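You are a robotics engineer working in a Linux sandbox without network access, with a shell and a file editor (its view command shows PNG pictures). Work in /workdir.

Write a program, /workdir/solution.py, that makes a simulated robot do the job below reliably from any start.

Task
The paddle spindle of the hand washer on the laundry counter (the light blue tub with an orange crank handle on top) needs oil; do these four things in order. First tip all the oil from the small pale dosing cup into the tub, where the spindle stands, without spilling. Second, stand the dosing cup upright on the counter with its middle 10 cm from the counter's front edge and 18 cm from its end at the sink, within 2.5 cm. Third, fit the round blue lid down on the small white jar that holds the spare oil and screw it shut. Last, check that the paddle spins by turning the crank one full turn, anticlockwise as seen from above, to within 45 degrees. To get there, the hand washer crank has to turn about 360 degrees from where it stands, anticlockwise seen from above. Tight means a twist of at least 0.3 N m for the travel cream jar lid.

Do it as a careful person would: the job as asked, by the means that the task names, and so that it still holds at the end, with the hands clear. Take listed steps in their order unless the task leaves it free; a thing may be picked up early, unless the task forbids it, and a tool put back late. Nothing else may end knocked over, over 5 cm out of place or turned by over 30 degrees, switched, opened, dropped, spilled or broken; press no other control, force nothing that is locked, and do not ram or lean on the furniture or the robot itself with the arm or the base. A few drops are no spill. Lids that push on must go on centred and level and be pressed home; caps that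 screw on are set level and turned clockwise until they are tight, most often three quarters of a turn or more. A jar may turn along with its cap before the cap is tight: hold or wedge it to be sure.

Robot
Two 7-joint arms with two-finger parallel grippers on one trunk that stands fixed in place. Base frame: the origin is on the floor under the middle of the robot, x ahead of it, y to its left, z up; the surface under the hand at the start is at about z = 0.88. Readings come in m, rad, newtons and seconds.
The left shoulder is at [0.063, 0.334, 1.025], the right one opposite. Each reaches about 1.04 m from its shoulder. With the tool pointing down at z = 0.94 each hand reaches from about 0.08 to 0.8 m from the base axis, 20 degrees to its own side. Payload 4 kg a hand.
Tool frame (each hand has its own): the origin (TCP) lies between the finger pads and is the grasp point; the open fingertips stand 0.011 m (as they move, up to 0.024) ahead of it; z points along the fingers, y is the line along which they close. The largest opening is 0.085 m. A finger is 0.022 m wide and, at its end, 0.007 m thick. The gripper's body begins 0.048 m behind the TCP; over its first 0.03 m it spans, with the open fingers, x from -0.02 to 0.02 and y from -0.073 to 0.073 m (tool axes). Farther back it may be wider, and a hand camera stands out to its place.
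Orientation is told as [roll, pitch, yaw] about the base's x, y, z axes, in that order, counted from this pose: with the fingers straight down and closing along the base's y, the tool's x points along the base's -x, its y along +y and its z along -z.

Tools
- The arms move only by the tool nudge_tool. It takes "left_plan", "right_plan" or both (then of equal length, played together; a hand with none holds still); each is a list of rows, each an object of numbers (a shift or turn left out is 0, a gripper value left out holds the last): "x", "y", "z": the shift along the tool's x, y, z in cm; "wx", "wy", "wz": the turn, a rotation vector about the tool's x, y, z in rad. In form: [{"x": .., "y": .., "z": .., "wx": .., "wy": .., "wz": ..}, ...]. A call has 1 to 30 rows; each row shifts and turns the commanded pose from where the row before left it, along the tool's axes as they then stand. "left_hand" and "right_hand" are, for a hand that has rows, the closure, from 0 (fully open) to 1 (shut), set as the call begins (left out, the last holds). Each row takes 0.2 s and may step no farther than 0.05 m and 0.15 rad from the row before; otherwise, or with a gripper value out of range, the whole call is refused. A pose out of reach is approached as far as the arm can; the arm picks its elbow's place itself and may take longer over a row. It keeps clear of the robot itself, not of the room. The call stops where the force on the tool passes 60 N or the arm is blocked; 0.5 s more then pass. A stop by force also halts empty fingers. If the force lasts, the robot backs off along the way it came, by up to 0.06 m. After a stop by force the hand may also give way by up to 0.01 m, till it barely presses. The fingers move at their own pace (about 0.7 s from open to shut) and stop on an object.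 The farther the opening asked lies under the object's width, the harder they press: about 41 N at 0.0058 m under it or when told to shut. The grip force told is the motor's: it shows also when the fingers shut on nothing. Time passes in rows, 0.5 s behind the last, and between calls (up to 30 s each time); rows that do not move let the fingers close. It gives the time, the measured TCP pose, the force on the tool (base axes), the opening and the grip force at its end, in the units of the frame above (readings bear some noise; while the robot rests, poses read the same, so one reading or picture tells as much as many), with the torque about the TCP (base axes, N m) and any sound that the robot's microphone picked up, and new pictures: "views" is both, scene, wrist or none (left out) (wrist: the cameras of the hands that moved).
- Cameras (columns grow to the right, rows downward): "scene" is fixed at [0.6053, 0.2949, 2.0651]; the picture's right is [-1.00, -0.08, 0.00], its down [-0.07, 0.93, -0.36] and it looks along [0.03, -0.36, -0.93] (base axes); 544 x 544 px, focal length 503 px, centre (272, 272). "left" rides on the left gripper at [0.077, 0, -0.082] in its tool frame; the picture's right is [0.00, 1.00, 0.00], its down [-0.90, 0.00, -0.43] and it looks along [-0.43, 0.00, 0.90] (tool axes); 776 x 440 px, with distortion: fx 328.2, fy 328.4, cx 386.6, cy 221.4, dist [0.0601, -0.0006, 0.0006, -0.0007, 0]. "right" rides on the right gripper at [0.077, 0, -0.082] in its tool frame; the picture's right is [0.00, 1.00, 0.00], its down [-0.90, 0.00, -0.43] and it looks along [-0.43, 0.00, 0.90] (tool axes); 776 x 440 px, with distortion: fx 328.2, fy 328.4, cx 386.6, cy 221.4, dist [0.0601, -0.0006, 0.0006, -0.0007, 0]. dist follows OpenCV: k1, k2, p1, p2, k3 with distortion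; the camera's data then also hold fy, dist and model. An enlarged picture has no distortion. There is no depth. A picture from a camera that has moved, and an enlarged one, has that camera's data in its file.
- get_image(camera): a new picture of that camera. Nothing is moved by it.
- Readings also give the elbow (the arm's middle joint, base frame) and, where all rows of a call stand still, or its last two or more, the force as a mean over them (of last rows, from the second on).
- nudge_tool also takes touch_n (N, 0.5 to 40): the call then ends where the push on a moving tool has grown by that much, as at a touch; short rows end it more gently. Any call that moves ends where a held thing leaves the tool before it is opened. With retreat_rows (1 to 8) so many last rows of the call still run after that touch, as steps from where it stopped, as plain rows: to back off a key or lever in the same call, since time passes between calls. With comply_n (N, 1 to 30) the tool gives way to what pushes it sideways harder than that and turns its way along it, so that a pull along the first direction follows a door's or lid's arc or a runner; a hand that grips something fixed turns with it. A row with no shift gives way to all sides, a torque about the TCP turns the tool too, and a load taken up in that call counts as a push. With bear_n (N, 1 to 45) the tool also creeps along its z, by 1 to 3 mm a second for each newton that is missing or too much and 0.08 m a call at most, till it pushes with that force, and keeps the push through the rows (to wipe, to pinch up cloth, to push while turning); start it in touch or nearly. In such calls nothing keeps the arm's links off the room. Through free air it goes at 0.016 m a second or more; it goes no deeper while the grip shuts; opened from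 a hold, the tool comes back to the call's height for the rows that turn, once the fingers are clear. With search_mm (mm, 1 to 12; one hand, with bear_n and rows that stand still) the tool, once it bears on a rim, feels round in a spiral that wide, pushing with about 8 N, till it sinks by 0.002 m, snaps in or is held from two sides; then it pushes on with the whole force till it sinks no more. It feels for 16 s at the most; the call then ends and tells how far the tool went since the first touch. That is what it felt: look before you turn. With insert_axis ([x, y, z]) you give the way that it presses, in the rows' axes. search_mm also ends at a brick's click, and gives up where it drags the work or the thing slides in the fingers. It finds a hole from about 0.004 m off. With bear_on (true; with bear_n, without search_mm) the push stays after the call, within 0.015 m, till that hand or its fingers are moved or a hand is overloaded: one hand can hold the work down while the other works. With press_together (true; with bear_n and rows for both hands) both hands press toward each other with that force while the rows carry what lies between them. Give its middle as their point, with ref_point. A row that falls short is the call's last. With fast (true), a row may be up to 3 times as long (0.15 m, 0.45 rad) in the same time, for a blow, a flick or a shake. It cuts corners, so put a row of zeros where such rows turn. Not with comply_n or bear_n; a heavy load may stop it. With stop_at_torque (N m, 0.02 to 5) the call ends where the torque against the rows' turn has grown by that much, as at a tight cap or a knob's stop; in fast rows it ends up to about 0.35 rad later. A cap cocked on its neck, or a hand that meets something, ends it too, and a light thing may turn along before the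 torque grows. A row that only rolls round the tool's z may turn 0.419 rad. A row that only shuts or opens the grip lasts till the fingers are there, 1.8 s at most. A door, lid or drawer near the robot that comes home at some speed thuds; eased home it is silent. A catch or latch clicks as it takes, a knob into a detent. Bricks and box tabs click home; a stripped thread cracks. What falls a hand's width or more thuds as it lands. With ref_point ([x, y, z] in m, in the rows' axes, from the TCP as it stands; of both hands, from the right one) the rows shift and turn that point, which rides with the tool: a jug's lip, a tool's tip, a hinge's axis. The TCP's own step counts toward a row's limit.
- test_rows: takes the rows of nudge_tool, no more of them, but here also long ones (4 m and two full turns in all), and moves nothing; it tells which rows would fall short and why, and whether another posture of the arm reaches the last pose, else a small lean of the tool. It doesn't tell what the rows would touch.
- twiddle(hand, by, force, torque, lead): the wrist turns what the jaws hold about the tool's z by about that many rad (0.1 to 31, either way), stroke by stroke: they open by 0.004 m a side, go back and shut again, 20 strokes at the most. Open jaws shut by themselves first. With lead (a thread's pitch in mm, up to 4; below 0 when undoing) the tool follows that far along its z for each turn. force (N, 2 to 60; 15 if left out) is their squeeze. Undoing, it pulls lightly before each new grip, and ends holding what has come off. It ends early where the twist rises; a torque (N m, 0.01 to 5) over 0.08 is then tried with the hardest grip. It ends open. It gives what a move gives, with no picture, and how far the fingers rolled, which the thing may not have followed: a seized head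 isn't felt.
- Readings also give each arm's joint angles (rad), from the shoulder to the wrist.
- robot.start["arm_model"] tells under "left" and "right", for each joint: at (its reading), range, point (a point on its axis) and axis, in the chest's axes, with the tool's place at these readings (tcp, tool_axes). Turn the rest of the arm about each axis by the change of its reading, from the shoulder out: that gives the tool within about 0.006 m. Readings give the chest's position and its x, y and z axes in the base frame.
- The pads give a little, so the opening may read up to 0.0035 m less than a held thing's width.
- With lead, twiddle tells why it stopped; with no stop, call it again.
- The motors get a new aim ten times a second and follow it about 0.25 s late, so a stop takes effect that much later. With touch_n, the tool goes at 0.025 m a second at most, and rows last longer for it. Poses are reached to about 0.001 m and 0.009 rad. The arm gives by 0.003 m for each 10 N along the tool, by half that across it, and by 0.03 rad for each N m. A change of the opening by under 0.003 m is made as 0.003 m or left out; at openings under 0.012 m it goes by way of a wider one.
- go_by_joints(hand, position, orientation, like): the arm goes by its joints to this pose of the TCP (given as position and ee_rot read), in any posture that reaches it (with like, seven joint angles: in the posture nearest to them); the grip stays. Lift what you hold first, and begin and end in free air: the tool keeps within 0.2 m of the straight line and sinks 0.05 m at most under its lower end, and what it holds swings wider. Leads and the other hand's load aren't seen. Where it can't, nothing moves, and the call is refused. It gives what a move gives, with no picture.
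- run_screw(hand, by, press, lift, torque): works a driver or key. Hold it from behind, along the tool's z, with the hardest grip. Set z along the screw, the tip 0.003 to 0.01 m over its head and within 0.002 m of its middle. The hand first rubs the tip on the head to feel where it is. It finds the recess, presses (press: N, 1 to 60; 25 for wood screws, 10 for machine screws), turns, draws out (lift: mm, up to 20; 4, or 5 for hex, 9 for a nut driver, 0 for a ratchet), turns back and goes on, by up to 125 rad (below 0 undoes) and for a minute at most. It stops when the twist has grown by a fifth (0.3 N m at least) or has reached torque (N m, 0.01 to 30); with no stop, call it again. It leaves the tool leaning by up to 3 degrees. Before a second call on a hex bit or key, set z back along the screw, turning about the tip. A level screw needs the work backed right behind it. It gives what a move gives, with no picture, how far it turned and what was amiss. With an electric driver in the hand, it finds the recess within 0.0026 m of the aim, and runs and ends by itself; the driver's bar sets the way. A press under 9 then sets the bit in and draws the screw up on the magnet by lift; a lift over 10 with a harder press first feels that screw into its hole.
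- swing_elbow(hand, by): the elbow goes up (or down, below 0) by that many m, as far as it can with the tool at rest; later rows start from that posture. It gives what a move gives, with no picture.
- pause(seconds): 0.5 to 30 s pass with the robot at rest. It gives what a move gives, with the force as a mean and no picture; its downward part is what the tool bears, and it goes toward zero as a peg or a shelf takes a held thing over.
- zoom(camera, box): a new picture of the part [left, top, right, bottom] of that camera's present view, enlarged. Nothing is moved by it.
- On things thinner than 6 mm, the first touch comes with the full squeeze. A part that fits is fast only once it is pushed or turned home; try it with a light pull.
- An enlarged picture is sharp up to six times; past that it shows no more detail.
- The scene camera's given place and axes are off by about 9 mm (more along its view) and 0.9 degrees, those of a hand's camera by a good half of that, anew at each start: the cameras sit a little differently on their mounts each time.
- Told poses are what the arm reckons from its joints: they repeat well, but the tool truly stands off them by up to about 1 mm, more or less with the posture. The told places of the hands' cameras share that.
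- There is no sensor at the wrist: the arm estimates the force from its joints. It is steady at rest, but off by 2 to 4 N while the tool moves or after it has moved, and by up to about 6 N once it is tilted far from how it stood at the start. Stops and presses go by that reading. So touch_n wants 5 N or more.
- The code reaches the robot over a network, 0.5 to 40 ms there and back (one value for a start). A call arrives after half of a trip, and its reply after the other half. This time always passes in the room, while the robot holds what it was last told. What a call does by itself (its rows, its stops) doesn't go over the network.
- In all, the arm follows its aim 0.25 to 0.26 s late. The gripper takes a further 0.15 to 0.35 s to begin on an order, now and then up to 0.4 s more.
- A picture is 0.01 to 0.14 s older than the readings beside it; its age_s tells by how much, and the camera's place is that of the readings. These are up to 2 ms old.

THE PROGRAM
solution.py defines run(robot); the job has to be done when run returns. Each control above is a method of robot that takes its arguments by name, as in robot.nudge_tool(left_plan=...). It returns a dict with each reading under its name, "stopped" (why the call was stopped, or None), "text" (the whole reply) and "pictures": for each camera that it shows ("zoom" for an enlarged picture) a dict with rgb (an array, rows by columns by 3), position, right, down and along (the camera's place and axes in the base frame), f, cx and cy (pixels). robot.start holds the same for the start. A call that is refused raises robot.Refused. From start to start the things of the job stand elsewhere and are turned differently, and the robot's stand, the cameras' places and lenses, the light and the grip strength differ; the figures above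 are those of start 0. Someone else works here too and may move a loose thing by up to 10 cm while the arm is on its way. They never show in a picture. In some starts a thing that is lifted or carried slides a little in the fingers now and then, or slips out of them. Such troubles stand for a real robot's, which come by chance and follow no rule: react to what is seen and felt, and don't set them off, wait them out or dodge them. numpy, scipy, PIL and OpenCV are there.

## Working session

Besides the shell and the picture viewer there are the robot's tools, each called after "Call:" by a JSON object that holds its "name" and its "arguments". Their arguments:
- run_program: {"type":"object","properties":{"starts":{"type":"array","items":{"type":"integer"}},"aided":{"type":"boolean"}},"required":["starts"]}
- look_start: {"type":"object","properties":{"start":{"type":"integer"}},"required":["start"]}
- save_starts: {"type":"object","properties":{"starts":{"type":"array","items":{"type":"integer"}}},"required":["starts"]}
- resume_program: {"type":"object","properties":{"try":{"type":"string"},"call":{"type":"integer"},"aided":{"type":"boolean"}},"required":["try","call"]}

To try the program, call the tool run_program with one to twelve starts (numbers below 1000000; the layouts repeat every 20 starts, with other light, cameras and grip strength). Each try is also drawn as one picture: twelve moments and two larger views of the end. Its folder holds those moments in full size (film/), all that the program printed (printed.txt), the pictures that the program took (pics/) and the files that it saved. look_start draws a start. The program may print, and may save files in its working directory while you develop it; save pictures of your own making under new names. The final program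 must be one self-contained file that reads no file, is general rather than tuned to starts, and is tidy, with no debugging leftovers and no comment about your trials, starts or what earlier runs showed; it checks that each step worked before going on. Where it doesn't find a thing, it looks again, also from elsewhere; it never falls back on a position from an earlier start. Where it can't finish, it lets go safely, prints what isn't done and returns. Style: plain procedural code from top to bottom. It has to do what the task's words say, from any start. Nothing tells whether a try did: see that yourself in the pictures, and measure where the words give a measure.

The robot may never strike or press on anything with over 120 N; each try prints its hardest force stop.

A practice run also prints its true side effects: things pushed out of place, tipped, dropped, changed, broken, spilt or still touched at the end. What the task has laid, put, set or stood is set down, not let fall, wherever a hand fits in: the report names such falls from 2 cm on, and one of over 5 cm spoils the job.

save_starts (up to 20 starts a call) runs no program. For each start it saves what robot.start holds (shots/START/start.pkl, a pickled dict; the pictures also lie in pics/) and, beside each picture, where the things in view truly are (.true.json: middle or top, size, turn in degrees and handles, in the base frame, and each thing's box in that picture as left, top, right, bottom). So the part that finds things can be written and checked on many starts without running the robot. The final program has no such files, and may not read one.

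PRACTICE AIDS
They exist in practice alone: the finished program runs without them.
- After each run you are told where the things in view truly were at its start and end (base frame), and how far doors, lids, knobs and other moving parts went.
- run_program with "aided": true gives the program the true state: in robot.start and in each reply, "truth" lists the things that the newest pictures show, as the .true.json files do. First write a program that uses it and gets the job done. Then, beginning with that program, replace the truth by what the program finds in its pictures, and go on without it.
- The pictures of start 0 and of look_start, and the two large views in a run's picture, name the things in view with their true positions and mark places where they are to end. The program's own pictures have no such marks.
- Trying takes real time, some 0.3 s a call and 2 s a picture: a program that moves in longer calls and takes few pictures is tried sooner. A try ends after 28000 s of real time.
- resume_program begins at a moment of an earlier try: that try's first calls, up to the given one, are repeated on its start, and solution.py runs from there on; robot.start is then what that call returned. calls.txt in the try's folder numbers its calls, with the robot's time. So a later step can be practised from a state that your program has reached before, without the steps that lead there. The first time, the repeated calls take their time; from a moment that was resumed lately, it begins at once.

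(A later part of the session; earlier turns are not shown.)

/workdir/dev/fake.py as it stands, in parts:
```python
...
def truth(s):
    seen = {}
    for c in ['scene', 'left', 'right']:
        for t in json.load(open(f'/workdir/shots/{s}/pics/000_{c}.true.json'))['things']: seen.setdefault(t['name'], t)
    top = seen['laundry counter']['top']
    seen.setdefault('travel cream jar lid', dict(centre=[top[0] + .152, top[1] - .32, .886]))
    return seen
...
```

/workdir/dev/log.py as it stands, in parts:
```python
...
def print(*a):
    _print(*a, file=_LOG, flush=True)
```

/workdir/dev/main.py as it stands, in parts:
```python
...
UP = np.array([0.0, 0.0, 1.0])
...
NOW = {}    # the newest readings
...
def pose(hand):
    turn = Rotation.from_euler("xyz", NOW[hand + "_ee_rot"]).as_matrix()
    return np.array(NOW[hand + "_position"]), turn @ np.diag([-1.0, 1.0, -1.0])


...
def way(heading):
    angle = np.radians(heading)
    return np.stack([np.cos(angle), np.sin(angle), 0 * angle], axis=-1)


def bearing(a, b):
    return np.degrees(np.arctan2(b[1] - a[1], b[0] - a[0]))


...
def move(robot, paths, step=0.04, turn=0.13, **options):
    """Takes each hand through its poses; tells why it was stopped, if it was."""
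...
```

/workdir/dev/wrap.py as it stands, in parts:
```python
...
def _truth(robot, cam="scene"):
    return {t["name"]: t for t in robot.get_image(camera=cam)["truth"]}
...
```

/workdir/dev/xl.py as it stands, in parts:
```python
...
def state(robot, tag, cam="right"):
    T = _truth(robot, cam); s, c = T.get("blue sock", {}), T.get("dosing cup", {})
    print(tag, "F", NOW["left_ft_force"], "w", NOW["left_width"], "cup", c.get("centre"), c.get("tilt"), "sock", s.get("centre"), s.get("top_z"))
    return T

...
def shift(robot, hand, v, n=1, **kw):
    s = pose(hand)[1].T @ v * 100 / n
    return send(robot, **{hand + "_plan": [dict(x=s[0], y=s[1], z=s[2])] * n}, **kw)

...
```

View /tmp/m.png

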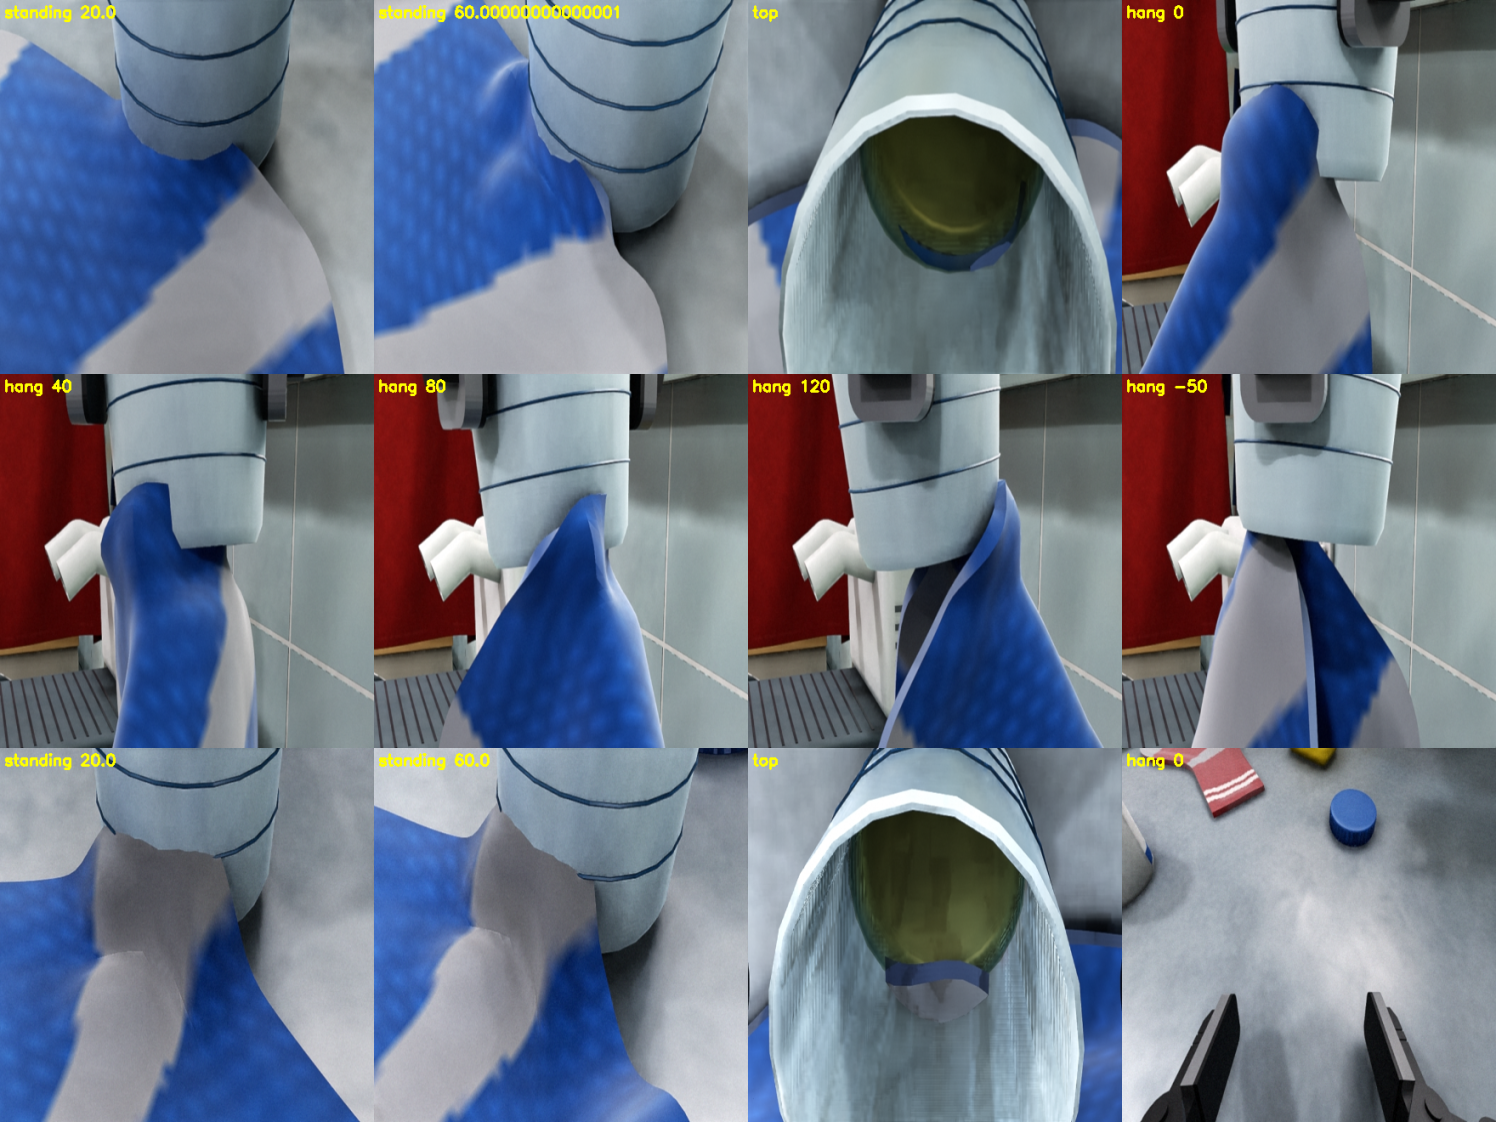

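```bash
cd /workdir/runs; for r in 029_start9 031_start8 031_start9 032_start9 033_start9; do echo == $r; cut -c1-140 $r/printed.txt | head -24; done; ls ../dev/x*.py
```

```text
== 029_start9
gripped F [-0.7, 0.5, -0.4] w 0.0545 cup [0.502, 0.068, 0.911] 8 sock [0.43, 0.085, 0.883] 0.891
tilt 25 F [0.0, -0.2, 0.8] w 0.0545 cup [0.489, 0.07, 0.918] 17 sock [0.43, 0.084, 0.883] 0.895
press -0.0062 F [-0.5, 0.8, 2.6] w 0.0545 cup [0.491, 0.069, 0.912] 14 sock [0.43, 0.084, 0.883] 0.889
lift F [0.7, -1.2, -1.6] w 0.0545 cup [0.491, 0.069, 0.937] 14 sock [0.437, 0.08, 0.885] 0.915
tilt 38 F [0.2, -1.1, 0.6] w 0.0545 cup [0.481, 0.073, 0.919] 27 sock [0.436, 0.079, 0.883] 0.897
press -0.0028 F [0.4, 0.5, 4.9] w 0.0545 cup [0.482, 0.072, 0.916] 27 sock [0.437, 0.077, 0.883] 0.896
lift F [1.5, 0.6, 0.1] w 0.0545 cup [0.482, 0.073, 0.94] 27 sock [0.439, 0.077, 0.885] 0.919
tilt 48 F [0.1, 1.3, 0.0] w 0.0545 cup [0.475, 0.074, 0.918] 36 sock [0.439, 0.077, 0.883] 0.899
press -0.0020 F [-1.4, 1.0, 1.6] w 0.0545 cup [0.476, 0.074, 0.918] 39 sock [0.44, 0.076, 0.883] 0.898
lift F [1.3, 0.6, -1.6] w 0.0545 cup [0.475, 0.074, 0.942] 39 sock [0.441, 0.077, 0.886] 0.922
end F [-0.4, 1.0, 1.0] w 0.0545 cup [0.503, 0.067, 0.964] 10 sock [0.454, 0.074, 0.895] 0.948
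== 031_start8
== 031_start9
== 032_start9
over F [0.1, -0.5, 3.3] w 0.0552 cup [0.477, 0.074, 0.948] 48 sock [0.428, 0.085, 0.887] 0.924
up 0 F [-1.8, 0.5, 2.2] w 0.0552 cup [0.476, 0.074, 0.953] 48 sock [0.428, 0.085, 0.887] 0.933
up 1 F [-2.0, 0.4, 0.3] w 0.0552 cup [0.476, 0.074, 0.957] 48 sock [0.428, 0.085, 0.888] 0.936
up 2 F [-2.6, -0.7, -1.4] w 0.0552 cup [0.476, 0.074, 0.961] 48 sock [0.428, 0.085, 0.889] 0.94
up 3 F [-4.6, 0.2, -3.1] w 0.0552 cup [0.476, 0.074, 0.965] 48 sock [0.429, 0.085, 0.89] 0.943
up 4 F [-5.0, 1.0, -3.7] w 0.0552 cup [0.476, 0.074, 0.969] 48 sock [0.43, 0.084, 0.891] 0.947
up 5 F [-5.6, 1.4, -10.4] w 0.0552 cup [0.475, 0.074, 0.973] 48 sock [0.431, 0.084, 0.892] 0.951
up 6 F [-5.9, -0.3, -12.4] w 0.0552 cup [0.475, 0.074, 0.976] 48 sock [0.432, 0.084, 0.893] 0.954
up 7 F [-0.4, 0.7, 3.8] w 0.0552 cup [0.477, 0.074, 0.988] 48 sock [0.433, 0.084, 0.886] 0.909
up 8 F [-0.7, 0.4, 4.8] w 0.0552 cup [0.477, 0.074, 0.993] 48 sock [0.433, 0.084, 0.886] 0.909
up 9 F [0.2, -0.4, 3.1] w 0.0552 cup [0.477, 0.074, 0.998] 48 sock [0.433, 0.084, 0.886] 0.909
up 10 F [0.2, -0.5, 2.8] w 0.0552 cup [0.476, 0.074, 1.003] 48 sock [0.433, 0.084, 0.886] 0.909
up 11 F [-2.5, -1.1, 3.8] w 0.0552 cup [0.476, 0.074, 1.009] 48 sock [0.433, 0.084, 0.886] 0.909
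up 12 F [-1.3, -1.1, 3.4] w 0.0552 cup [0.477, 0.075, 1.014] 48 sock [0.433, 0.084, 0.886] 0.909
up 13 F [-0.2, -0.7, 4.6] w 0.0552 cup [0.477, 0.075, 1.018] 48 sock [0.433, 0.084, 0.886] 0.909
== 033_start9
touch 0.9114 F [0.0, -0.5, 3.5] w 0.0552 cup [0.49, 0.07, 0.909] 4 sock [0.425, 0.084, 0.883] 0.89
press F [0.0, 0.0, 8.1] w 0.0552 cup [0.491, 0.069, 0.909] 3 sock [0.425, 0.084, 0.883] 0.889
slide F [2.4, -2.5, 6.5] w 0.0552 cup [0.485, 0.071, 0.908] 3 sock [0.42, 0.086, 0.883] 0.89
slide F [3.1, -1.6, 7.1] w 0.0552 cup [0.477, 0.073, 0.908] 3 sock [0.413, 0.088, 0.883] 0.89
slide F [1.3, -1.4, 6.8] w 0.0552 cup [0.469, 0.074, 0.908] 3 sock [0.405, 0.089, 0.883] 0.89
LIFT F [0.6, -0.5, 1.8] w 0.0552 cup [0.499, 0.067, 0.937] 4 sock [0.433, 0.083, 0.888] 0.916
touch 0.9134 F [-0.3, 0.6, 2.8] w 0.0552 cup [0.495, 0.069, 0.911] 11 sock [0.43, 0.085, 0.884] 0.892
press F [-1.8, 1.4, 9.7] w 0.0552 cup [0.495, 0.069, 0.911] 11 sock [0.431, 0.085, 0.884] 0.892
slide F [3.3, -2.1, 8.4] w 0.0552 cup [0.49, 0.07, 0.911] 10 sock [0.426, 0.085, 0.884] 0.893
slide F [4.8, -2.1, 7.8] w 0.0552 cup [0.482, 0.072, 0.911] 10 sock [0.418, 0.087, 0.884] 0.893
slide F [3.8, -0.1, 9.5] w 0.0552 cup [0.475, 0.073, 0.911] 10 sock [0.412, 0.088, 0.884] 0.893
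LIFT F [-0.5, 0.0, 0.3] w 0.0552 cup [0.497, 0.068, 0.936] 4 sock [0.432, 0.085, 0.888] 0.915
touch 0.9118 F [0.6, -1.4, 4.2] w 0.0552 cup [0.49, 0.069, 0.909] 3 sock [0.429, 0.086, 0.884] 0.891
press F [-3.2, -1.4, 14.6] w 0.0552 cup [0.49, 0.069, 0.908] 3 sock [0.429, 0.086, 0.884] 0.891
slide F [4.1, -1.6, 12.0] w 0.0552 cup [0.485, 0.071, 0.908] 2 sock [0.425, 0.087, 0.884] 0.892
slide F [4.2, -0.9, 13.3] w 0.0552 cup [0.478, 0.073, 0.908] 2 sock [0.419, 0.09, 0.884] 0.893
slide F [3.3, -1.7, 13.5] w 0.0552 cup [0.471, 0.075, 0.908] 2 sock [0.412, 0.092, 0.884] 0.893
LIFT F [-1.4, -0.7, 3.1] w 0.0552 cup [0.496, 0.067, 0.934] 4 sock [0.43, 0.088, 0.887] 0.914
../dev/x1.py
../dev/x10.py
../dev/x2.py
../dev/x3.py
../dev/x4.py
../dev/x5.py
../dev/x6.py
../dev/x7.py
../dev/x8.py
../dev/x9.py
../dev/xl.py
```

```bash
cd /workdir/dev; ls -la --time-style=full-iso x[2-6].py | cut -c30-; ls -ld --time-style=full-iso ../runs/03[0-3]* | cut -c30-; cat x4.py x5.py; for r in 031_start8 031_start9; do grep -E "experiment" ../runs/$r/log.txt | sed -E 's/ q \[[^]]*\]//; s/ M \[[^]]*\]//' | cut -c1-130 | tail -22; done
```

```text
 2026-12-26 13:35:06.141666962 +0000 x2.py
 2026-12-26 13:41:16.257666962 +0000 x3.py
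 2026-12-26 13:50:17.673666962 +0000 x4.py
 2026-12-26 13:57:23.549666962 +0000 x5.py
 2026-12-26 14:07:05.329666962 +0000 x6.py
 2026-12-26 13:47:09.473666962 +0000 ../runs/030_start15
 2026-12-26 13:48:29.933666962 +0000 ../runs/030_start9
 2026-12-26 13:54:06.573666962 +0000 ../runs/031_start8
 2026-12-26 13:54:09.245666962 +0000 ../runs/031_start9
 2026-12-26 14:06:29.865666962 +0000 ../runs/032_start9
 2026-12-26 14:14:01.649666962 +0000 ../runs/033_start9

def experiment(robot):
    for _ in range(4): robot.pause(seconds=30)

def experiment(robot):
    cup, sock, h = begin(robot)
    g, R = cup + 0.913 * UP, aim(h - 90, 40)
    go(robot, "left", [(g + 0.1 * UP, R), (g, R)], step=0.02)
    grip(robot, "left", 0)
    pin = cup - 0.06 * way(h)
    pinch(robot, pin, h + 10)
    J = cup - 0.017 * way(h) + 0.89 * UP
    poses = []
    for s in np.linspace(0, 1, 6)[1:]:
        p, Rs = tilted(g, R, J, h, -45 * s)
        a = np.radians(80 * s)
        poses.append((p - J + at(pin, 0.895) + (0.04 + 0.01 * s) * (np.cos(a) * way(h) + np.sin(a) * UP), Rs))
    move(robot, {"left": poses}, step=0.008)
    state(robot, "over")
    for k in range(14):
        shift(robot, "left", 0.005 * UP, 2)
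        state(robot, f"up {k}")
        if np.linalg.norm(NOW["left_ft_force"]) > 45 or NOW["stopped"]: break
1 experiment:851 l t30.7 [0.3354, 0.1703, 1.2509] F [-0.1, 0.0, 0.2] w 0.0851 0.1 {seconds: 30} 
1 experiment:851 r t30.7 [0.3592, -0.1122, 1.2505] F [-0.1, -0.2, -0.2] w 0.0851 0.1 {seconds: 30} 
2 experiment:851 l t61.3 [0.3354, 0.1703, 1.2509] F [-0.1, 0.1, 0.2] w 0.0851 0.0 {seconds: 30} 
2 experiment:851 r t61.3 [0.3592, -0.1122, 1.2505] F [0.0, -0.4, -0.2] w 0.0851 0.0 {seconds: 30} 
3 experiment:851 l t91.8 [0.3353, 0.1703, 1.2509] F [-0.2, 0.3, -0.1] w 0.0851 0.0 {seconds: 30} 
3 experiment:851 r t91.8 [0.3592, -0.1122, 1.2505] F [0.0, -0.6, 0.0] w 0.0851 0.1 {seconds: 30} 
4 experiment:851 l t122.4 [0.3354, 0.1703, 1.2509] F [-0.2, 0.2, -0.2] w 0.0851 0.1 {seconds: 30} 
4 experiment:851 r t122.4 [0.3592, -0.1122, 1.2505] F [0.0, -0.4, 0.0] w 0.0851 0.0 {seconds: 30} 
1 experiment:851 l t30.7 [0.3539, 0.1291, 1.2515] F [-0.1, -0.3, 0.5] w 0.0852 0.1 {seconds: 30} 
1 experiment:851 r t30.7 [0.3162, -0.2044, 1.2513] F [0.2, 0.0, 0.0] w 0.0852 0.1 {seconds: 30} 
2 experiment:851 l t61.3 [0.3539, 0.1291, 1.2515] F [-0.2, -0.3, 0.5] w 0.0852 0.1 {seconds: 30} 
2 experiment:851 r t61.3 [0.3162, -0.2044, 1.2513] F [0.1, 0.0, 0.1] w 0.0852 0.0 {seconds: 30} 
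3 experiment:851 l t91.9 [0.3539, 0.1291, 1.2515] F [-0.1, -0.4, 0.2] w 0.0852 0.0 {seconds: 30} 
3 experiment:851 r t91.9 [0.3162, -0.2044, 1.2513] F [0.0, 0.0, -0.1] w 0.0852 0.1 {seconds: 30} 
4 experiment:851 l t122.4 [0.3539, 0.1291, 1.2515] F [-0.4, -0.1, 0.2] w 0.0852 0.2 {seconds: 30} 
4 experiment:851 r t122.4 [0.3162, -0.2044, 1.2513] F [0.1, 0.1, 0.0] w 0.0852 0.0 {seconds: 30} 
```

```bash
cd /workdir/dev; cat x3.py; cut -c1-150 ../runs/030_start15/printed.txt | tail -22;  cut -c1-150 ../runs/030_start9/printed.txt | tail -22; python -c "import mujoco" 2>&1 | tail -1
```

```text
def experiment(robot):
    cup, sock, h = begin(robot)
    foot = cup - 0.019 * way(h) + 0.886 * UP
    for hd in (h + 20, h + 60):
        move(robot, {"right": [watch(foot, hd, 65, 0.17)]}); closeup(robot, "right", foot, tag=f"standing {hd - h}")
    move(robot, {"right": [station(0.42, -0.1, 1.15, 50, 40, 0)]})
    g, R = cup + 0.925 * UP, aim(h, 0)
    go(robot, "left", [(g + 0.08 * UP, R), (g, R)], step=0.02)
    closeup(robot, "left", foot, tag="top")
    grip(robot, "left", 0)
    q = np.array([0.55, 0.12, 1.18])
    go(robot, "left", [(g + 0.1 * UP, R), (q, R)], step=0.02)
    c = q - 0.04 * UP
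    move(robot, {"right": [watch(c, 70, 95, 0.19)]})
    for k, a in enumerate((0, 40, 80, 120, -50, -100)):
        move(robot, {"left": [(q, aim(h + a, 0))]})
        closeup(robot, "right", c, 0.035, tag=f"hang {a}")
    state(robot, "hang")
    move(robot, {"left": [(q, aim(h, 0)), (q, aim(h - 20, 0))]})
    for lean in (40, 70, 100):
        move(robot, {"left": [(q, aim(h - 20, 0) @ Rotation.from_euler("y", lean if False else 0, degrees=True).as_matrix())]})
        break
hang F [0.6, -0.5, -0.6] w 0.0532 cup [0.549, 0.117, 1.169] 5 sock [0.552, 0.132, 1.074] 1.148
hang F [-0.7, -0.6, 1.0] w 0.0552 cup [0.548, 0.118, 1.167] 10 sock [0.565, 0.133, 1.071] 1.151
```

```bash
cd /workdir/dev; cat > x9.py <<'EOF'

def experiment(robot):
    NOW.update(robot.start)
    p, R = pose("left")
    h = bearing((0, 0), R[:, 2]) + 90
    shift(robot, "left", 0.006 * UP, 2)
    for k in range(14):
        shift(robot, "left", 0.003 * way(h), 1)
        state(robot, f"on {k} {NOW['right_ft_force']}")
        if np.linalg.norm(NOW["left_ft_force"]) > 40 or NOW["stopped"]: break
EOF
cat main.py xl.py x9.py wrap.py > ../solution.py
```

```text
(no output)
```

Call:
{"name": "resume_program", "arguments": {"try": "040_start35", "call": 29, "aided": true}}

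```text
start 35: the program ran to its end; ended at 73 s after 29 calls; force stops 0; side effects: dose cup is still touched; sock blue is still touched; picture: runs/044_start35/film.png
truly, at the start (base frame, m): dosing cup middle [0.499, 0.162, 0.909], turned -49.0 degrees; hand washer middle [0.665, -0.163, 0.98], turned 166.0 degrees; laundry counter top [0.428, 0.43, 0.88], turned -90.0 degrees; travel cream jar middle [0.304, 0.348, 0.903], turned -17.0 degrees; hand washer crank middle [0.672, -0.137, 1.028], turned to 0.0 degrees (shut 0.0, open 360.0); scouring sponge middle [0.4, -0.27, 0.896]; blue sock middle [0.428, 0.135, 0.883], its own corners [[0.477, 0.21, 0.883], [0.419, 0.234, 0.883], [0.35, 0.068, 0.883], [0.407, 0.021, 0.883]], 100% lying open
truly, at the end (base frame, m): dosing cup middle [0.526, 0.156, 0.91], turned -52.0 degrees; hand washer middle [0.665, -0.163, 0.98], turned 166.0 degrees; laundry counter top [0.428, 0.43, 0.88], turned -90.0 degrees; travel cream jar middle [0.304, 0.348, 0.903], turned -17.0 degrees; hand washer crank middle [0.672, -0.137, 1.028], turned to 0.0 degrees (shut 0.0, open 360.0); blue sock middle [0.447, 0.134, 0.883], its own corners [[0.501, 0.201, 0.883], [0.445, 0.231, 0.883], [0.365, 0.072, 0.883], [0.42, 0.023, 0.883]], 100% lying open; travel cream jar lid middle [0.58, 0.11, 0.886], turned 90.0 degrees; laundry soap bar middle [0.66, 0.22, 0.893], turned 90.0 degrees; red sock middle [0.536, 0.354, 0.883], its own corners [[0.557, 0.442, 0.883], [0.494, 0.444, 0.883], [0.486, 0.265, 0.883], [0.555, 0.239, 0.883]], 100% lying open; scrubbing brush middle [0.78, 0.217, 0.922], turned 95.0 degrees; mould remover spray middle [0.83, 0.05, 1.015], turned -180.0 degrees; top middle laundry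 counter drawer middle [0.447, 0.43, 0.671], slid to 0.0 (shut 0.0, open 0.38); canvas shoe middle [0.7, 0.53, 0.943], turned 98.0 degrees; scouring sponge middle [0.4, -0.27, 0.896]; green flannel middle [0.437, 0.603, 0.883], its own corners [[0.574, 0.461, 0.886], [0.581, 0.721, 0.888], [0.317, 0.735, 0.883], [0.309, 0.475, 0.883]], 100% lying open
truly, parts that move: hand washer crank turns from 0 (shut) to 360 (open) degrees: 0 at the start, 0 to 0 on the way, 0 at the end; top middle laundry counter drawer slides from 0 (shut) to 380 (open) mm: 0 at the start, 0 to 0 on the way, 0 at the end
on 0 [-2.2, -8.6, 32.6] F [-1.9, 0.7, -3.9] w 0.0536 cup [0.501, 0.162, 0.915] 4 sock [0.429, 0.136, 0.883] 0.894
on 1 [-1.7, -8.7, 32.5] F [-4.9, 1.8, -2.8] w 0.0536 cup [0.502, 0.161, 0.914] 4 sock [0.43, 0.135, 0.883] 0.893
on 2 [-0.3, -7.4, 31.8] F [-5.7, 3.1, -3.7] w 0.0536 cup [0.504, 0.161, 0.915] 4 sock [0.432, 0.136, 0.883] 0.893
on 3 [0.9, -6.3, 31.7] F [-8.8, 4.1, -2.4] w 0.0536 cup [0.506, 0.16, 0.914] 4 sock [0.433, 0.136, 0.883] 0.892
on 4 [2.6, -6.7, 30.9] F [-10.7, 4.9, -2.8] w 0.0536 cup [0.508, 0.16, 0.913] 4 sock [0.434, 0.136, 0.883] 0.892
on 5 [4.9, -6.1, 29.0] F [-12.1, 4.6, -3.4] w 0.0536 cup [0.511, 0.16, 0.913] 5 sock [0.436, 0.136, 0.883] 0.891
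on 6 [5.8, -5.9, 29.8] F [-14.2, 5.3, -4.7] w 0.0536 cup [0.512, 0.159, 0.912] 5 sock [0.437, 0.136, 0.883] 0.891
on 7 [7.3, -5.5, 30.1] F [-15.2, 5.6, -4.8] w 0.0532 cup [0.514, 0.158, 0.912] 6 sock [0.438, 0.136, 0.883] 0.891
on 8 [8.1, -5.0, 29.3] F [-15.4, 4.9, -4.1] w 0.0532 cup [0.516, 0.158, 0.912] 6 sock [0.439, 0.135, 0.883] 0.891
on 9 [9.5, -5.6, 28.5] F [-16.6, 5.4, -4.0] w 0.0532 cup [0.518, 0.157, 0.912] 7 sock [0.441, 0.135, 0.883] 0.891
on 10 [11.6, -5.2, 28.2] F [-17.7, 4.8, -3.2] w 0.0532 cup [0.52, 0.157, 0.911] 7 sock [0.442, 0.135, 0.883] 0.89
on 11 [13.1, -5.6, 30.1] F [-18.0, 5.6, -3.1] w 0.0536 cup [0.522, 0.157, 0.911] 7 sock [0.444, 0.135, 0.883] 0.89
on 12 [14.7, -5.9, 29.0] F [-21.0, 6.0, -3.0] w 0.0536 cup [0.525, 0.156, 0.91] 8 sock [0.445, 0.134, 0.883] 0.89
on 13 [16.1, -6.2, 29.2] F [-21.0, 6.4, -3.4] w 0.0536 cup [0.526, 0.156, 0.91] 8 sock [0.447, 0.134, 0.883] 0.89
```

Call:
{"name": "resume_program", "arguments": {"try": "043_start29", "call": 29, "aided": true}}

```text
start 29: the program ran to its end; ended at 76 s after 29 calls; force stops 0; side effects: dose cup is still touched; sock blue is still touched; picture: runs/045_start29/film.png
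truly, at the start (base frame, m): dosing cup middle [0.502, 0.068, 0.911], turned -159.0 degrees; hand washer middle [0.636, -0.259, 0.98], turned 92.0 degrees; laundry counter top [0.428, 0.38, 0.88], turned -90.0 degrees; travel cream jar middle [0.392, 0.233, 0.903], turned 114.0 degrees; hand washer crank middle [0.663, -0.258, 1.028], turned to -0.0 degrees (shut 0.0, open 360.0); blue sock middle [0.429, 0.085, 0.883], its own corners [[0.478, 0.159, 0.883], [0.42, 0.182, 0.883], [0.352, 0.019, 0.883], [0.409, -0.028, 0.883]], 100% lying open; scouring sponge middle [0.4, -0.32, 0.896]; travel cream jar lid middle [0.58, 0.06, 0.886], turned 90.0 degrees; red sock middle [0.536, 0.304, 0.883], its own corners [[0.557, 0.392, 0.883], [0.494, 0.394, 0.883], [0.486, 0.215, 0.883], [0.555, 0.189, 0.883]], 100% lying open
truly, at the end (base frame, m): dosing cup middle [0.531, 0.061, 0.912], turned -162.0 degrees; hand washer middle [0.636, -0.259, 0.98], turned 92.0 degrees; laundry counter top [0.428, 0.38, 0.88], turned -90.0 degrees; travel cream jar middle [0.392, 0.233, 0.903], turned 114.0 degrees; hand washer crank middle [0.663, -0.258, 1.028], turned to -0.0 degrees (shut 0.0, open 360.0); blue sock middle [0.455, 0.081, 0.883], its own corners [[0.505, 0.152, 0.883], [0.448, 0.178, 0.883], [0.377, 0.014, 0.883], [0.437, -0.029, 0.883]], 100% lying open; travel cream jar lid middle [0.58, 0.06, 0.886], turned 90.0 degrees; laundry soap bar middle [0.66, 0.17, 0.893], turned 90.0 degrees; red sock middle [0.536, 0.304, 0.883], its own corners [[0.557, 0.392, 0.883], [0.494, 0.394, 0.883], [0.486, 0.215, 0.883], [0.555, 0.189, 0.883]], 100% lying open; scrubbing brush middle [0.78, 0.167, 0.922], turned 95.0 degrees; mould remover spray middle [0.83, 0.0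, 1.015], turned -180.0 degrees; scouring sponge middle [0.4, -0.32, 0.896]; top middle laundry counter drawer middle [0.447, 0.38, 0.671], slid to 0.0 (shut 0.0, open 0.38)
truly, parts that move: hand washer crank turns from 0 (shut) to 360 (open) degrees: -0 at the start, -0 to -0 on the way, -0 at the end; tap spout turns from 0 (shut) to 60 (open) degrees: 0 at the start, 0 to 0 on the way, 0 at the end; top middle laundry counter drawer slides from 0 (shut) to 380 (open) mm: 0 at the start, 0 to 0 on the way, 0 at the end
on 0 [-4.3, -7.4, 31.5] F [-3.1, -0.8, -0.8] w 0.0536 cup [0.505, 0.066, 0.917] 5 sock [0.433, 0.084, 0.883] 0.897
on 1 [-3.5, -7.0, 31.2] F [-4.8, 0.9, 0.5] w 0.0536 cup [0.507, 0.066, 0.917] 5 sock [0.435, 0.084, 0.883] 0.896
on 2 [-2.5, -6.5, 31.1] F [-5.4, 1.2, -0.6] w 0.0536 cup [0.51, 0.066, 0.915] 5 sock [0.436, 0.084, 0.883] 0.895
on 3 [-1.8, -5.5, 31.4] F [-6.8, -0.1, -1.7] w 0.0536 cup [0.511, 0.065, 0.916] 5 sock [0.438, 0.084, 0.883] 0.895
on 4 [-0.1, -4.3, 30.1] F [-8.4, 0.1, -2.0] w 0.0536 cup [0.513, 0.065, 0.915] 5 sock [0.44, 0.085, 0.883] 0.895
on 5 [1.9, -4.3, 29.5] F [-9.8, 1.3, -1.9] w 0.0536 cup [0.515, 0.065, 0.915] 5 sock [0.443, 0.084, 0.883] 0.895
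on 6 [4.1, -4.7, 29.7] F [-11.8, 2.4, -2.4] w 0.0536 cup [0.518, 0.064, 0.914] 6 sock [0.444, 0.084, 0.883] 0.894
on 7 [5.2, -3.0, 29.2] F [-13.1, 2.6, -2.2] w 0.0536 cup [0.519, 0.064, 0.914] 6 sock [0.445, 0.084, 0.883] 0.894
on 8 [7.2, -2.8, 27.9] F [-14.8, 2.8, -3.0] w 0.0536 cup [0.521, 0.064, 0.914] 6 sock [0.447, 0.083, 0.883] 0.893
on 9 [10.3, -3.8, 29.6] F [-16.2, 2.9, -3.9] w 0.0536 cup [0.523, 0.063, 0.913] 6 sock [0.449, 0.083, 0.883] 0.893
on 10 [11.5, -3.8, 27.2] F [-17.0, 3.4, -4.2] w 0.0536 cup [0.525, 0.063, 0.914] 7 sock [0.45, 0.083, 0.883] 0.893
on 11 [14.1, -4.0, 27.5] F [-19.5, 4.3, -3.9] w 0.0536 cup [0.528, 0.062, 0.913] 7 sock [0.452, 0.082, 0.883] 0.892
on 12 [14.1, -3.9, 27.3] F [-21.1, 3.1, -3.8] w 0.0536 cup [0.53, 0.062, 0.913] 7 sock [0.453, 0.082, 0.883] 0.892
on 13 [16.3, -2.9, 27.3] F [-22.5, 4.2, -3.0] w 0.0536 cup [0.531, 0.061, 0.912] 7 sock [0.455, 0.081, 0.883] 0.891
```

```bash
cd /workdir/runs; python - <<'EOF'
import json
for r, lo, hi in (("043_start29", 27, 37), ("045_start29", 0, 16), ("040_start29", 27, 35), ("037_start28", 8, 24)):
    print(r)
    for i, l in enumerate(open(r + "/calls.jsonl")):
        c = json.loads(l); x = c["r"]
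        if lo <= i < hi and (r[:3] != "045" or i % 3 == 0): print(" ", i + 1, x["right_position"], x["right_ee_rot"], x["right_ft_force"], "L", x["left_position"], x["left_ft_force"], (x["stopped"] or "")[:12])
EOF
```

```text
043_start29
  28 [0.4289, 0.0651, 0.9029] [0.003, 1.143, -1.946] [0.3, 0.0, 3.6] L [0.5059, 0.0686, 0.9172] [-1.7, -1.3, -0.5] stopped in r
  29 [0.4294, 0.0651, 0.9015] [0.014, 1.166, -1.935] [-4.7, -7.8, 31.5] L [0.5057, 0.0684, 0.9173] [-1.4, -1.6, -0.3] 
  30 [0.4299, 0.0654, 0.9016] [0.016, 1.168, -1.934] [-3.8, -6.9, 31.4] L [0.4753, 0.0729, 0.9539] [-0.5, 1.1, -5.4] 
  31 [0.4298, 0.0655, 0.9016] [0.021, 1.168, -1.929] [-4.2, -6.9, 31.7] L [0.4372, 0.0761, 0.9564] [2.3, -1.7, -8.0] 
  32 [0.4235, 0.0689, 0.9028] [0.031, 1.176, -1.902] [-4.1, -1.5, 7.6] L [0.393, 0.0835, 0.9582] [5.5, 0.2, -2.7] stopped in r
  33 [0.4258, 0.0681, 0.9021] [0.03, 1.173, -1.909] [-0.4, -2.1, 4.7] L [0.4347, 0.0752, 0.9552] [1.7, -2.2, 2.1] 
  34 [0.4135, 0.0731, 0.904] [0.02, 1.182, -1.887] [-3.4, -0.4, 3.7] L [0.362, 0.088, 0.9548] [3.5, 0.2, -0.2] stopped in r
  35 [0.4152, 0.0724, 0.9043] [0.021, 1.18, -1.89] [0.9, 0.6, 0.0] L [0.4352, 0.0764, 0.956] [0.1, -2.2, -1.0] 
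  36 [0.415, 0.0723, 0.9043] [0.019, 1.18, -1.89] [-0.6, -0.1, 1.4] L [0.3473, 0.0863, 0.9561] [1.4, -0.8, 0.1] 
  37 [0.4212, 0.0043, 1.0011] [0.003, 1.135, -1.955] [-0.4, -2.1, 0.4] L [0.3472, 0.0863, 0.9561] [0.3, -0.8, -0.3] 
045_start29
  1 [0.4292, 0.0651, 0.9011] [0.014, 1.166, -1.936] [-4.6, -7.7, 31.6] L [0.5057, 0.0688, 0.923] [-0.9, -2.0, -0.7] 
  4 [0.4308, 0.0658, 0.9014] [0.019, 1.167, -1.934] [-2.5, -6.5, 31.1] L [0.5121, 0.0678, 0.9213] [-5.4, 1.2, -0.6] 
  7 [0.434, 0.0664, 0.9015] [0.031, 1.169, -1.926] [1.9, -4.3, 29.5] L [0.5181, 0.0665, 0.9209] [-9.8, 1.3, -1.9] 
  10 [0.4372, 0.0657, 0.9013] [0.044, 1.171, -1.921] [7.2, -2.8, 27.9] L [0.5243, 0.0656, 0.9197] [-14.8, 2.8, -3.0] 
  13 [0.4415, 0.0643, 0.9013] [0.059, 1.171, -1.916] [14.1, -4.0, 27.5] L [0.5305, 0.0644, 0.9191] [-19.5, 4.3, -3.9] 
040_start29
  28 [0.4378, 0.0778, 0.9029] [0.003, 1.136, -2.15] [1.0, -0.1, 3.0] L [0.5065, 0.0683, 0.9169] [0.9, -1.1, 1.4] stopped in r
  29 [0.4383, 0.0777, 0.9014] [-0.016, 1.173, -2.166] [-4.1, -6.7, 30.5] L [0.5061, 0.0681, 0.9171] [1.0, -1.1, 1.4] 
  30 [0.4307, 0.0846, 0.9012] [-0.007, 1.18, -2.14] [-14.1, 0.9, 31.3] L [0.3996, 0.1065, 0.9654] [15.4, -2.7, -11.8] 
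  31 [0.4265, 0.0885, 0.9013] [-0.007, 1.18, -2.126] [-18.1, 5.1, 30.8] L [0.3873, 0.1218, 0.9599] [24.6, -11.0, -13.0] 
  32 [0.438, 0.0794, 0.9001] [-0.094, 1.204, -2.232] [-3.0, -4.7, 22.8] L [0.4684, 0.0635, 0.9364] [-1.2, 16.3, 30.8] 
  33 [0.4362, 0.0816, 0.9011] [-0.023, 1.178, -2.164] [-5.7, -1.7, 30.4] L [0.399, 0.0969, 0.9502] [0.9, -0.1, 2.2] 
  34 [0.4362, 0.0816, 0.9011] [-0.026, 1.176, -2.166] [-5.6, -1.7, 30.6] L [0.3527, 0.1113, 0.9559] [1.1, -0.2, 1.0] 
  35 [0.421, 0.0199, 0.985] [0.016, 1.089, -2.155] [0.2, -1.7, 0.7] L [0.3534, 0.1112, 0.9552] [1.5, -1.5, 1.0] 
037_start28
  9 [0.4322, 0.1223, 0.8996] [0.002, 1.141, -2.063] [-9.4, -3.8, 13.5] L [0.3638, 0.1576, 0.9701] [-1.8, -0.9, 0.8] 
  10 [0.4322, 0.1223, 0.8996] [0.002, 1.14, -2.066] [-9.5, -4.2, 13.6] L [0.3553, 0.1602, 0.9737] [-1.0, 0.3, 0.5] 
  11 [0.4322, 0.1223, 0.8996] [0.002, 1.14, -2.066] [-9.3, -3.8, 13.4] L [0.3482, 0.1631, 0.9772] [-1.5, 0.5, 0.3] 
  12 [0.4322, 0.1223, 0.8996] [0.002, 1.14, -2.066] [-9.3, -4.0, 13.2] L [0.3406, 0.1646, 0.981] [-0.6, 1.6, 0.7] 
  13 [0.4322, 0.1223, 0.8996] [0.002, 1.14, -2.066] [-9.7, -4.2, 13.5] L [0.3325, 0.1673, 0.9858] [-1.4, 1.0, 1.0] 
```

```bash
cd /workdir/runs; python - <<'EOF'
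import json
for r in ("043_start29", "043_start35", "039_start28"):
    print(r)
    for l in list(open(r + "/truth.jsonl"))[:9]:
        c = json.loads(l); T = {t["name"]: t for t in c["truth"] or []}
        s, k = T.get("blue sock", {}), T.get("dosing cup", {})
        print("  ", c["tag"], c["time"], k.get("centre"), k.get("tilt"), k.get("yaw"), s.get("centre"), s.get("top_z"))
EOF
```

```text
043_start29
   start 0.0 [0.502, 0.068, 0.911] 9 -159.0 [0.429, 0.085, 0.883] 0.891
   survey 4.1 [0.502, 0.068, 0.911] 9 -159.0 [0.429, 0.085, 0.883] 0.891
   survey 7.5 [0.502, 0.068, 0.911] 9 -159.0 [0.429, 0.085, 0.883] 0.891
   survey 9.8 [0.502, 0.068, 0.911] 9 -159.0 [0.429, 0.085, 0.883] 0.891
   survey 13.6 [0.502, 0.068, 0.911] 9 -159.0 [0.429, 0.085, 0.883] 0.891
   survey 16.2 [0.502, 0.068, 0.911] 9 -159.0 [0.429, 0.085, 0.883] 0.891
   take 47.2 [0.502, 0.068, 0.911] 9 -159.0 [0.429, 0.085, 0.883] 0.891
   take 52.1 [0.502, 0.068, 0.911] 9 -159.0 [0.429, 0.085, 0.883] 0.891
043_start35
   start 0.0 [0.499, 0.162, 0.909] 4 -49.0 [0.428, 0.135, 0.883] 0.888
   survey 4.0 [0.499, 0.162, 0.909] 4 -49.0 [0.428, 0.135, 0.883] 0.888
   survey 7.4 [0.499, 0.162, 0.909] 4 -49.0 [0.428, 0.135, 0.883] 0.888
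   survey 11.2 [0.499, 0.162, 0.909] 4 -49.0 [0.428, 0.135, 0.883] 0.888
   survey 13.8 [0.499, 0.162, 0.909] 4 -49.0 [0.428, 0.135, 0.883] 0.888
   survey 16.5 [0.499, 0.162, 0.909] 4 -49.0 [0.428, 0.135, 0.883] 0.888
   take 44.5 [0.499, 0.162, 0.909] 4 -49.0 [0.428, 0.135, 0.883] 0.888
   take 49.5 [0.499, 0.162, 0.909] 4 -49.0 [0.428, 0.135, 0.883] 0.888
039_start28
   start 0.0 [0.498, 0.119, 0.911] 10 109.0 [0.429, 0.136, 0.883] 0.892
   survey 4.0 [0.498, 0.119, 0.911] 10 109.0 [0.429, 0.136, 0.883] 0.892
   survey 7.6 [0.498, 0.119, 0.911] 10 109.0 [0.429, 0.136, 0.883] 0.892
   survey 9.9 [0.498, 0.119, 0.911] 10 109.0 [0.429, 0.136, 0.883] 0.892
   survey 12.3 [0.498, 0.119, 0.911] 10 109.0 [0.429, 0.136, 0.883] 0.892
   survey 15.1 [0.498, 0.119, 0.911] 10 109.0 [0.429, 0.136, 0.883] 0.892
   take 44.0 [0.498, 0.119, 0.911] 10 109.0 [0.429, 0.136, 0.883] 0.892
   take 49.0 [0.498, 0.119, 0.911] 10 109.0 [0.429, 0.136, 0.883] 0.892
   pour_oil 90.1 [0.611, -0.151, 1.184] 6 161.0 None None
```

```bash
cd /workdir/dev; cat > x9.py <<'EOF'

def brief(robot, tag):
    T = _truth(robot, "right"); s, c = T.get("blue sock", {}), T.get("dosing cup", {})
    print(tag, NOW["left_ft_force"], c.get("centre", [0] * 3)[2], c.get("tilt"), s.get("top_z"))

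def experiment(robot):
    NOW.update(robot.start)
    p, R = pose("left")
    h = bearing((0, 0), R[:, 2]) + 90
    f0 = np.array(NOW["left_ft_force"])
    move(robot, {"left": [(p + 0.022 * UP - 0.008 * way(h), R), (p + 0.037 * UP - 0.03 * way(h), R), (p + 0.037 * UP - 0.08 * way(h), R)]}, step=0.005)
    trace = []
    for k in range(14):
        shift(robot, "left", -0.006 * way(h), 2)
        f = NOW["left_ft_force"] - f0
        trace.append(f"{f @ way(h):.0f}/{f @ way(h + 90):.0f}/{f[2]:.0f}")
        if np.linalg.norm(f) > 28 or NOW["stopped"]: break
    print(" ".join(trace)); brief(robot, "end")
EOF
cat main.py xl.py x9.py wrap.py > ../solution.py
```

```text
(no output)
```

Call:
{"name": "resume_program", "arguments": {"try": "043_start29", "call": 29, "aided": true}}

```text
start 29: the program ran to its end; ended at 76 s after 10 calls; force stops 0; side effects: dose cup is still touched; sock blue is still touched; picture: runs/046_start29/film.png
truly, at the start (base frame, m): dosing cup middle [0.502, 0.068, 0.911], turned -159.0 degrees; hand washer middle [0.636, -0.259, 0.98], turned 92.0 degrees; laundry counter top [0.428, 0.38, 0.88], turned -90.0 degrees; travel cream jar middle [0.392, 0.233, 0.903], turned 114.0 degrees; hand washer crank middle [0.663, -0.258, 1.028], turned to -0.0 degrees (shut 0.0, open 360.0); blue sock middle [0.429, 0.085, 0.883], its own corners [[0.478, 0.159, 0.883], [0.42, 0.182, 0.883], [0.352, 0.019, 0.883], [0.409, -0.028, 0.883]], 100% lying open; scouring sponge middle [0.4, -0.32, 0.896]; travel cream jar lid middle [0.58, 0.06, 0.886], turned 90.0 degrees; red sock middle [0.536, 0.304, 0.883], its own corners [[0.557, 0.392, 0.883], [0.494, 0.394, 0.883], [0.486, 0.215, 0.883], [0.555, 0.189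, 0.883]], 100% lying open
truly, at the end (base frame, m): dosing cup middle [0.396, 0.087, 0.942], turned -160.0 degrees; hand washer middle [0.636, -0.259, 0.98], turned 92.0 degrees; laundry counter top [0.428, 0.38, 0.88], turned -90.0 degrees; travel cream jar middle [0.392, 0.233, 0.903], turned 114.0 degrees; hand washer crank middle [0.663, -0.258, 1.028], turned to -0.0 degrees (shut 0.0, open 360.0); blue sock middle [0.426, 0.089, 0.889], its own corners [[0.458, 0.161, 0.909], [0.424, 0.186, 0.883], [0.365, 0.01, 0.883], [0.431, -0.022, 0.891]], 73% lying open; travel cream jar lid middle [0.58, 0.06, 0.886], turned 90.0 degrees; laundry soap bar middle [0.66, 0.17, 0.893], turned 90.0 degrees; red sock middle [0.536, 0.304, 0.883], its own corners [[0.557, 0.392, 0.883], [0.494, 0.394, 0.883], [0.486, 0.215, 0.883], [0.555, 0.189, 0.883]], 100% lying open; scrubbing brush middle [0.78, 0.167, 0.922], turned 95.0 degrees; scouring sponge middle [0.4, -0.32, 0.896]; mould remover spray middle [0.83, 0.0, 1.015], turned -180.0 degrees
truly, parts that move: hand washer crank turns from 0 (shut) to 360 (open) degrees: -0 at the start, -0 to -0 on the way, -0 at the end
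6/1/-2 9/1/-5 11/1/-8 14/1/-8 18/3/-9 21/1/-11 24/1/-11 26/1/-10
end [25.0, -3.9, -10.8] 0.942 9 0.922
```

Call:
{"name": "resume_program", "arguments": {"try": "043_start35", "call": 29, "aided": true}}

```text
start 35: the program ran to its end; ended at 79 s after 15 calls; force stops 0; side effects: dose cup is still touched; sock blue is still touched; picture: runs/047_start35/film.png
truly, at the start (base frame, m): dosing cup middle [0.499, 0.162, 0.909], turned -49.0 degrees; hand washer middle [0.665, -0.163, 0.98], turned 166.0 degrees; laundry counter top [0.428, 0.43, 0.88], turned -90.0 degrees; travel cream jar middle [0.304, 0.348, 0.903], turned -17.0 degrees; hand washer crank middle [0.672, -0.137, 1.028], turned to 0.0 degrees (shut 0.0, open 360.0); scouring sponge middle [0.4, -0.27, 0.896]; blue sock middle [0.428, 0.135, 0.883], its own corners [[0.477, 0.21, 0.883], [0.419, 0.234, 0.883], [0.35, 0.068, 0.883], [0.407, 0.021, 0.883]], 100% lying open
truly, at the end (base frame, m): dosing cup middle [0.379, 0.108, 0.941], turned -46.0 degrees; hand washer middle [0.673, -0.164, 0.98], turned 164.0 degrees; laundry counter top [0.428, 0.43, 0.88], turned -90.0 degrees; travel cream jar middle [0.304, 0.348, 0.903], turned -17.0 degrees; hand washer crank middle [0.68, -0.139, 1.028], turned to 0.6 degrees (shut 0.0, open 360.0); blue sock middle [0.407, 0.12, 0.889], its own corners [[0.372, 0.127, 0.887], [0.365, 0.189, 0.883], [0.366, 0.053, 0.883], [0.435, 0.027, 0.883]], 75% lying open; travel cream jar lid middle [0.58, 0.11, 0.886], turned 90.0 degrees; laundry soap bar middle [0.66, 0.22, 0.893], turned 90.0 degrees; red sock middle [0.536, 0.354, 0.883], its own corners [[0.557, 0.442, 0.883], [0.494, 0.444, 0.883], [0.486, 0.265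, 0.883], [0.555, 0.239, 0.883]], 100% lying open; scrubbing brush middle [0.78, 0.217, 0.922], turned 95.0 degrees; scouring sponge middle [0.4, -0.27, 0.896]; top middle laundry counter drawer middle [0.447, 0.43, 0.671], slid to 0.0 (shut 0.0, open 0.38); mould remover spray middle [0.83, 0.05, 1.015], turned -180.0 degrees
truly, parts that move: hand washer crank turns from 0 (shut) to 360 (open) degrees: 0 at the start, 0 to 0.6 on the way, 0.6 at the end; tap spout turns from 0 (shut) to 60 (open) degrees: 0 at the start, 0 to 0 on the way, 0 at the end; top middle laundry counter drawer slides from 0 (shut) to 380 (open) mm: 0 at the start, 0 to 0 on the way, 0 at the end
-0/1/-4 2/1/-4 2/1/-2 7/3/-2 10/1/-4 12/0/-5 14/1/-6 16/1/-6 18/1/-7 22/1/-8 24/3/-8 26/0/-9 29/-2/-9
end [26.7, 13.9, -8.2] 0.941 8 0.921
```

Call:
{"name": "resume_program", "arguments": {"try": "040_start35", "call": 29, "aided": true}}

```text
start 35: the program ran to its end; ended at 75 s after 11 calls; force stops 0; side effects: dose cup is still touched; sock blue is still touched; picture: runs/048_start35/film.png
truly, at the start (base frame, m): dosing cup middle [0.499, 0.162, 0.909], turned -49.0 degrees; hand washer middle [0.665, -0.163, 0.98], turned 166.0 degrees; laundry counter top [0.428, 0.43, 0.88], turned -90.0 degrees; travel cream jar middle [0.304, 0.348, 0.903], turned -17.0 degrees; hand washer crank middle [0.672, -0.137, 1.028], turned to 0.0 degrees (shut 0.0, open 360.0); scouring sponge middle [0.4, -0.27, 0.896]; blue sock middle [0.428, 0.135, 0.883], its own corners [[0.477, 0.21, 0.883], [0.419, 0.234, 0.883], [0.35, 0.068, 0.883], [0.407, 0.021, 0.883]], 100% lying open
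truly, at the end (base frame, m): dosing cup middle [0.39, 0.187, 0.938], turned -52.0 degrees; hand washer middle [0.665, -0.163, 0.98], turned 166.0 degrees; laundry counter top [0.428, 0.43, 0.88], turned -90.0 degrees; travel cream jar middle [0.304, 0.348, 0.903], turned -17.0 degrees; hand washer crank middle [0.672, -0.137, 1.028], turned to 0.0 degrees (shut 0.0, open 360.0); blue sock middle [0.413, 0.148, 0.891], its own corners [[0.421, 0.219, 0.915], [0.397, 0.241, 0.883], [0.362, 0.061, 0.883], [0.432, 0.042, 0.896]], 72% lying open; travel cream jar lid middle [0.58, 0.11, 0.886], turned 90.0 degrees; red sock middle [0.536, 0.354, 0.883], its own corners [[0.557, 0.442, 0.883], [0.494, 0.444, 0.883], [0.486, 0.265, 0.883], [0.555, 0.239, 0.883]], 100% lying open; laundry soap bar middle [0.66, 0.22, 0.893], turned 90.0 degrees; top middle laundry counter drawer middle [0.447, 0.43, 0.671], slid to 0.0 (shut 0.0, open 0.38); scrubbing brush middle [0.78, 0.217, 0.922], turned 95.0 degrees; green flannel middle [0.437, 0.603, 0.883], its own corners [[0.574, 0.461, 0.886], [0.581, 0.721, 0.888], [0.317, 0.735, 0.883], [0.309, 0.475, 0.883]], 100% lying open; scouring sponge middle [0.4, -0.27, 0.896]; mould remover spray middle [0.83, 0.05, 1.015], turned -180.0 degrees
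truly, parts that move: hand washer crank turns from 0 (shut) to 360 (open) degrees: 0 at the start, 0 to 0 on the way, 0 at the end; top middle laundry counter drawer slides from 0 (shut) to 380 (open) mm: 0 at the start, 0 to 0 on the way, 0 at the end
6/1/-8 8/0/-8 11/-0/-9 13/1/-10 17/-1/-11 20/-1/-13 23/-2/-12 23/-3/-13 25/-6/-12
end [25.5, -8.0, -13.6] 0.938 8 0.919
```

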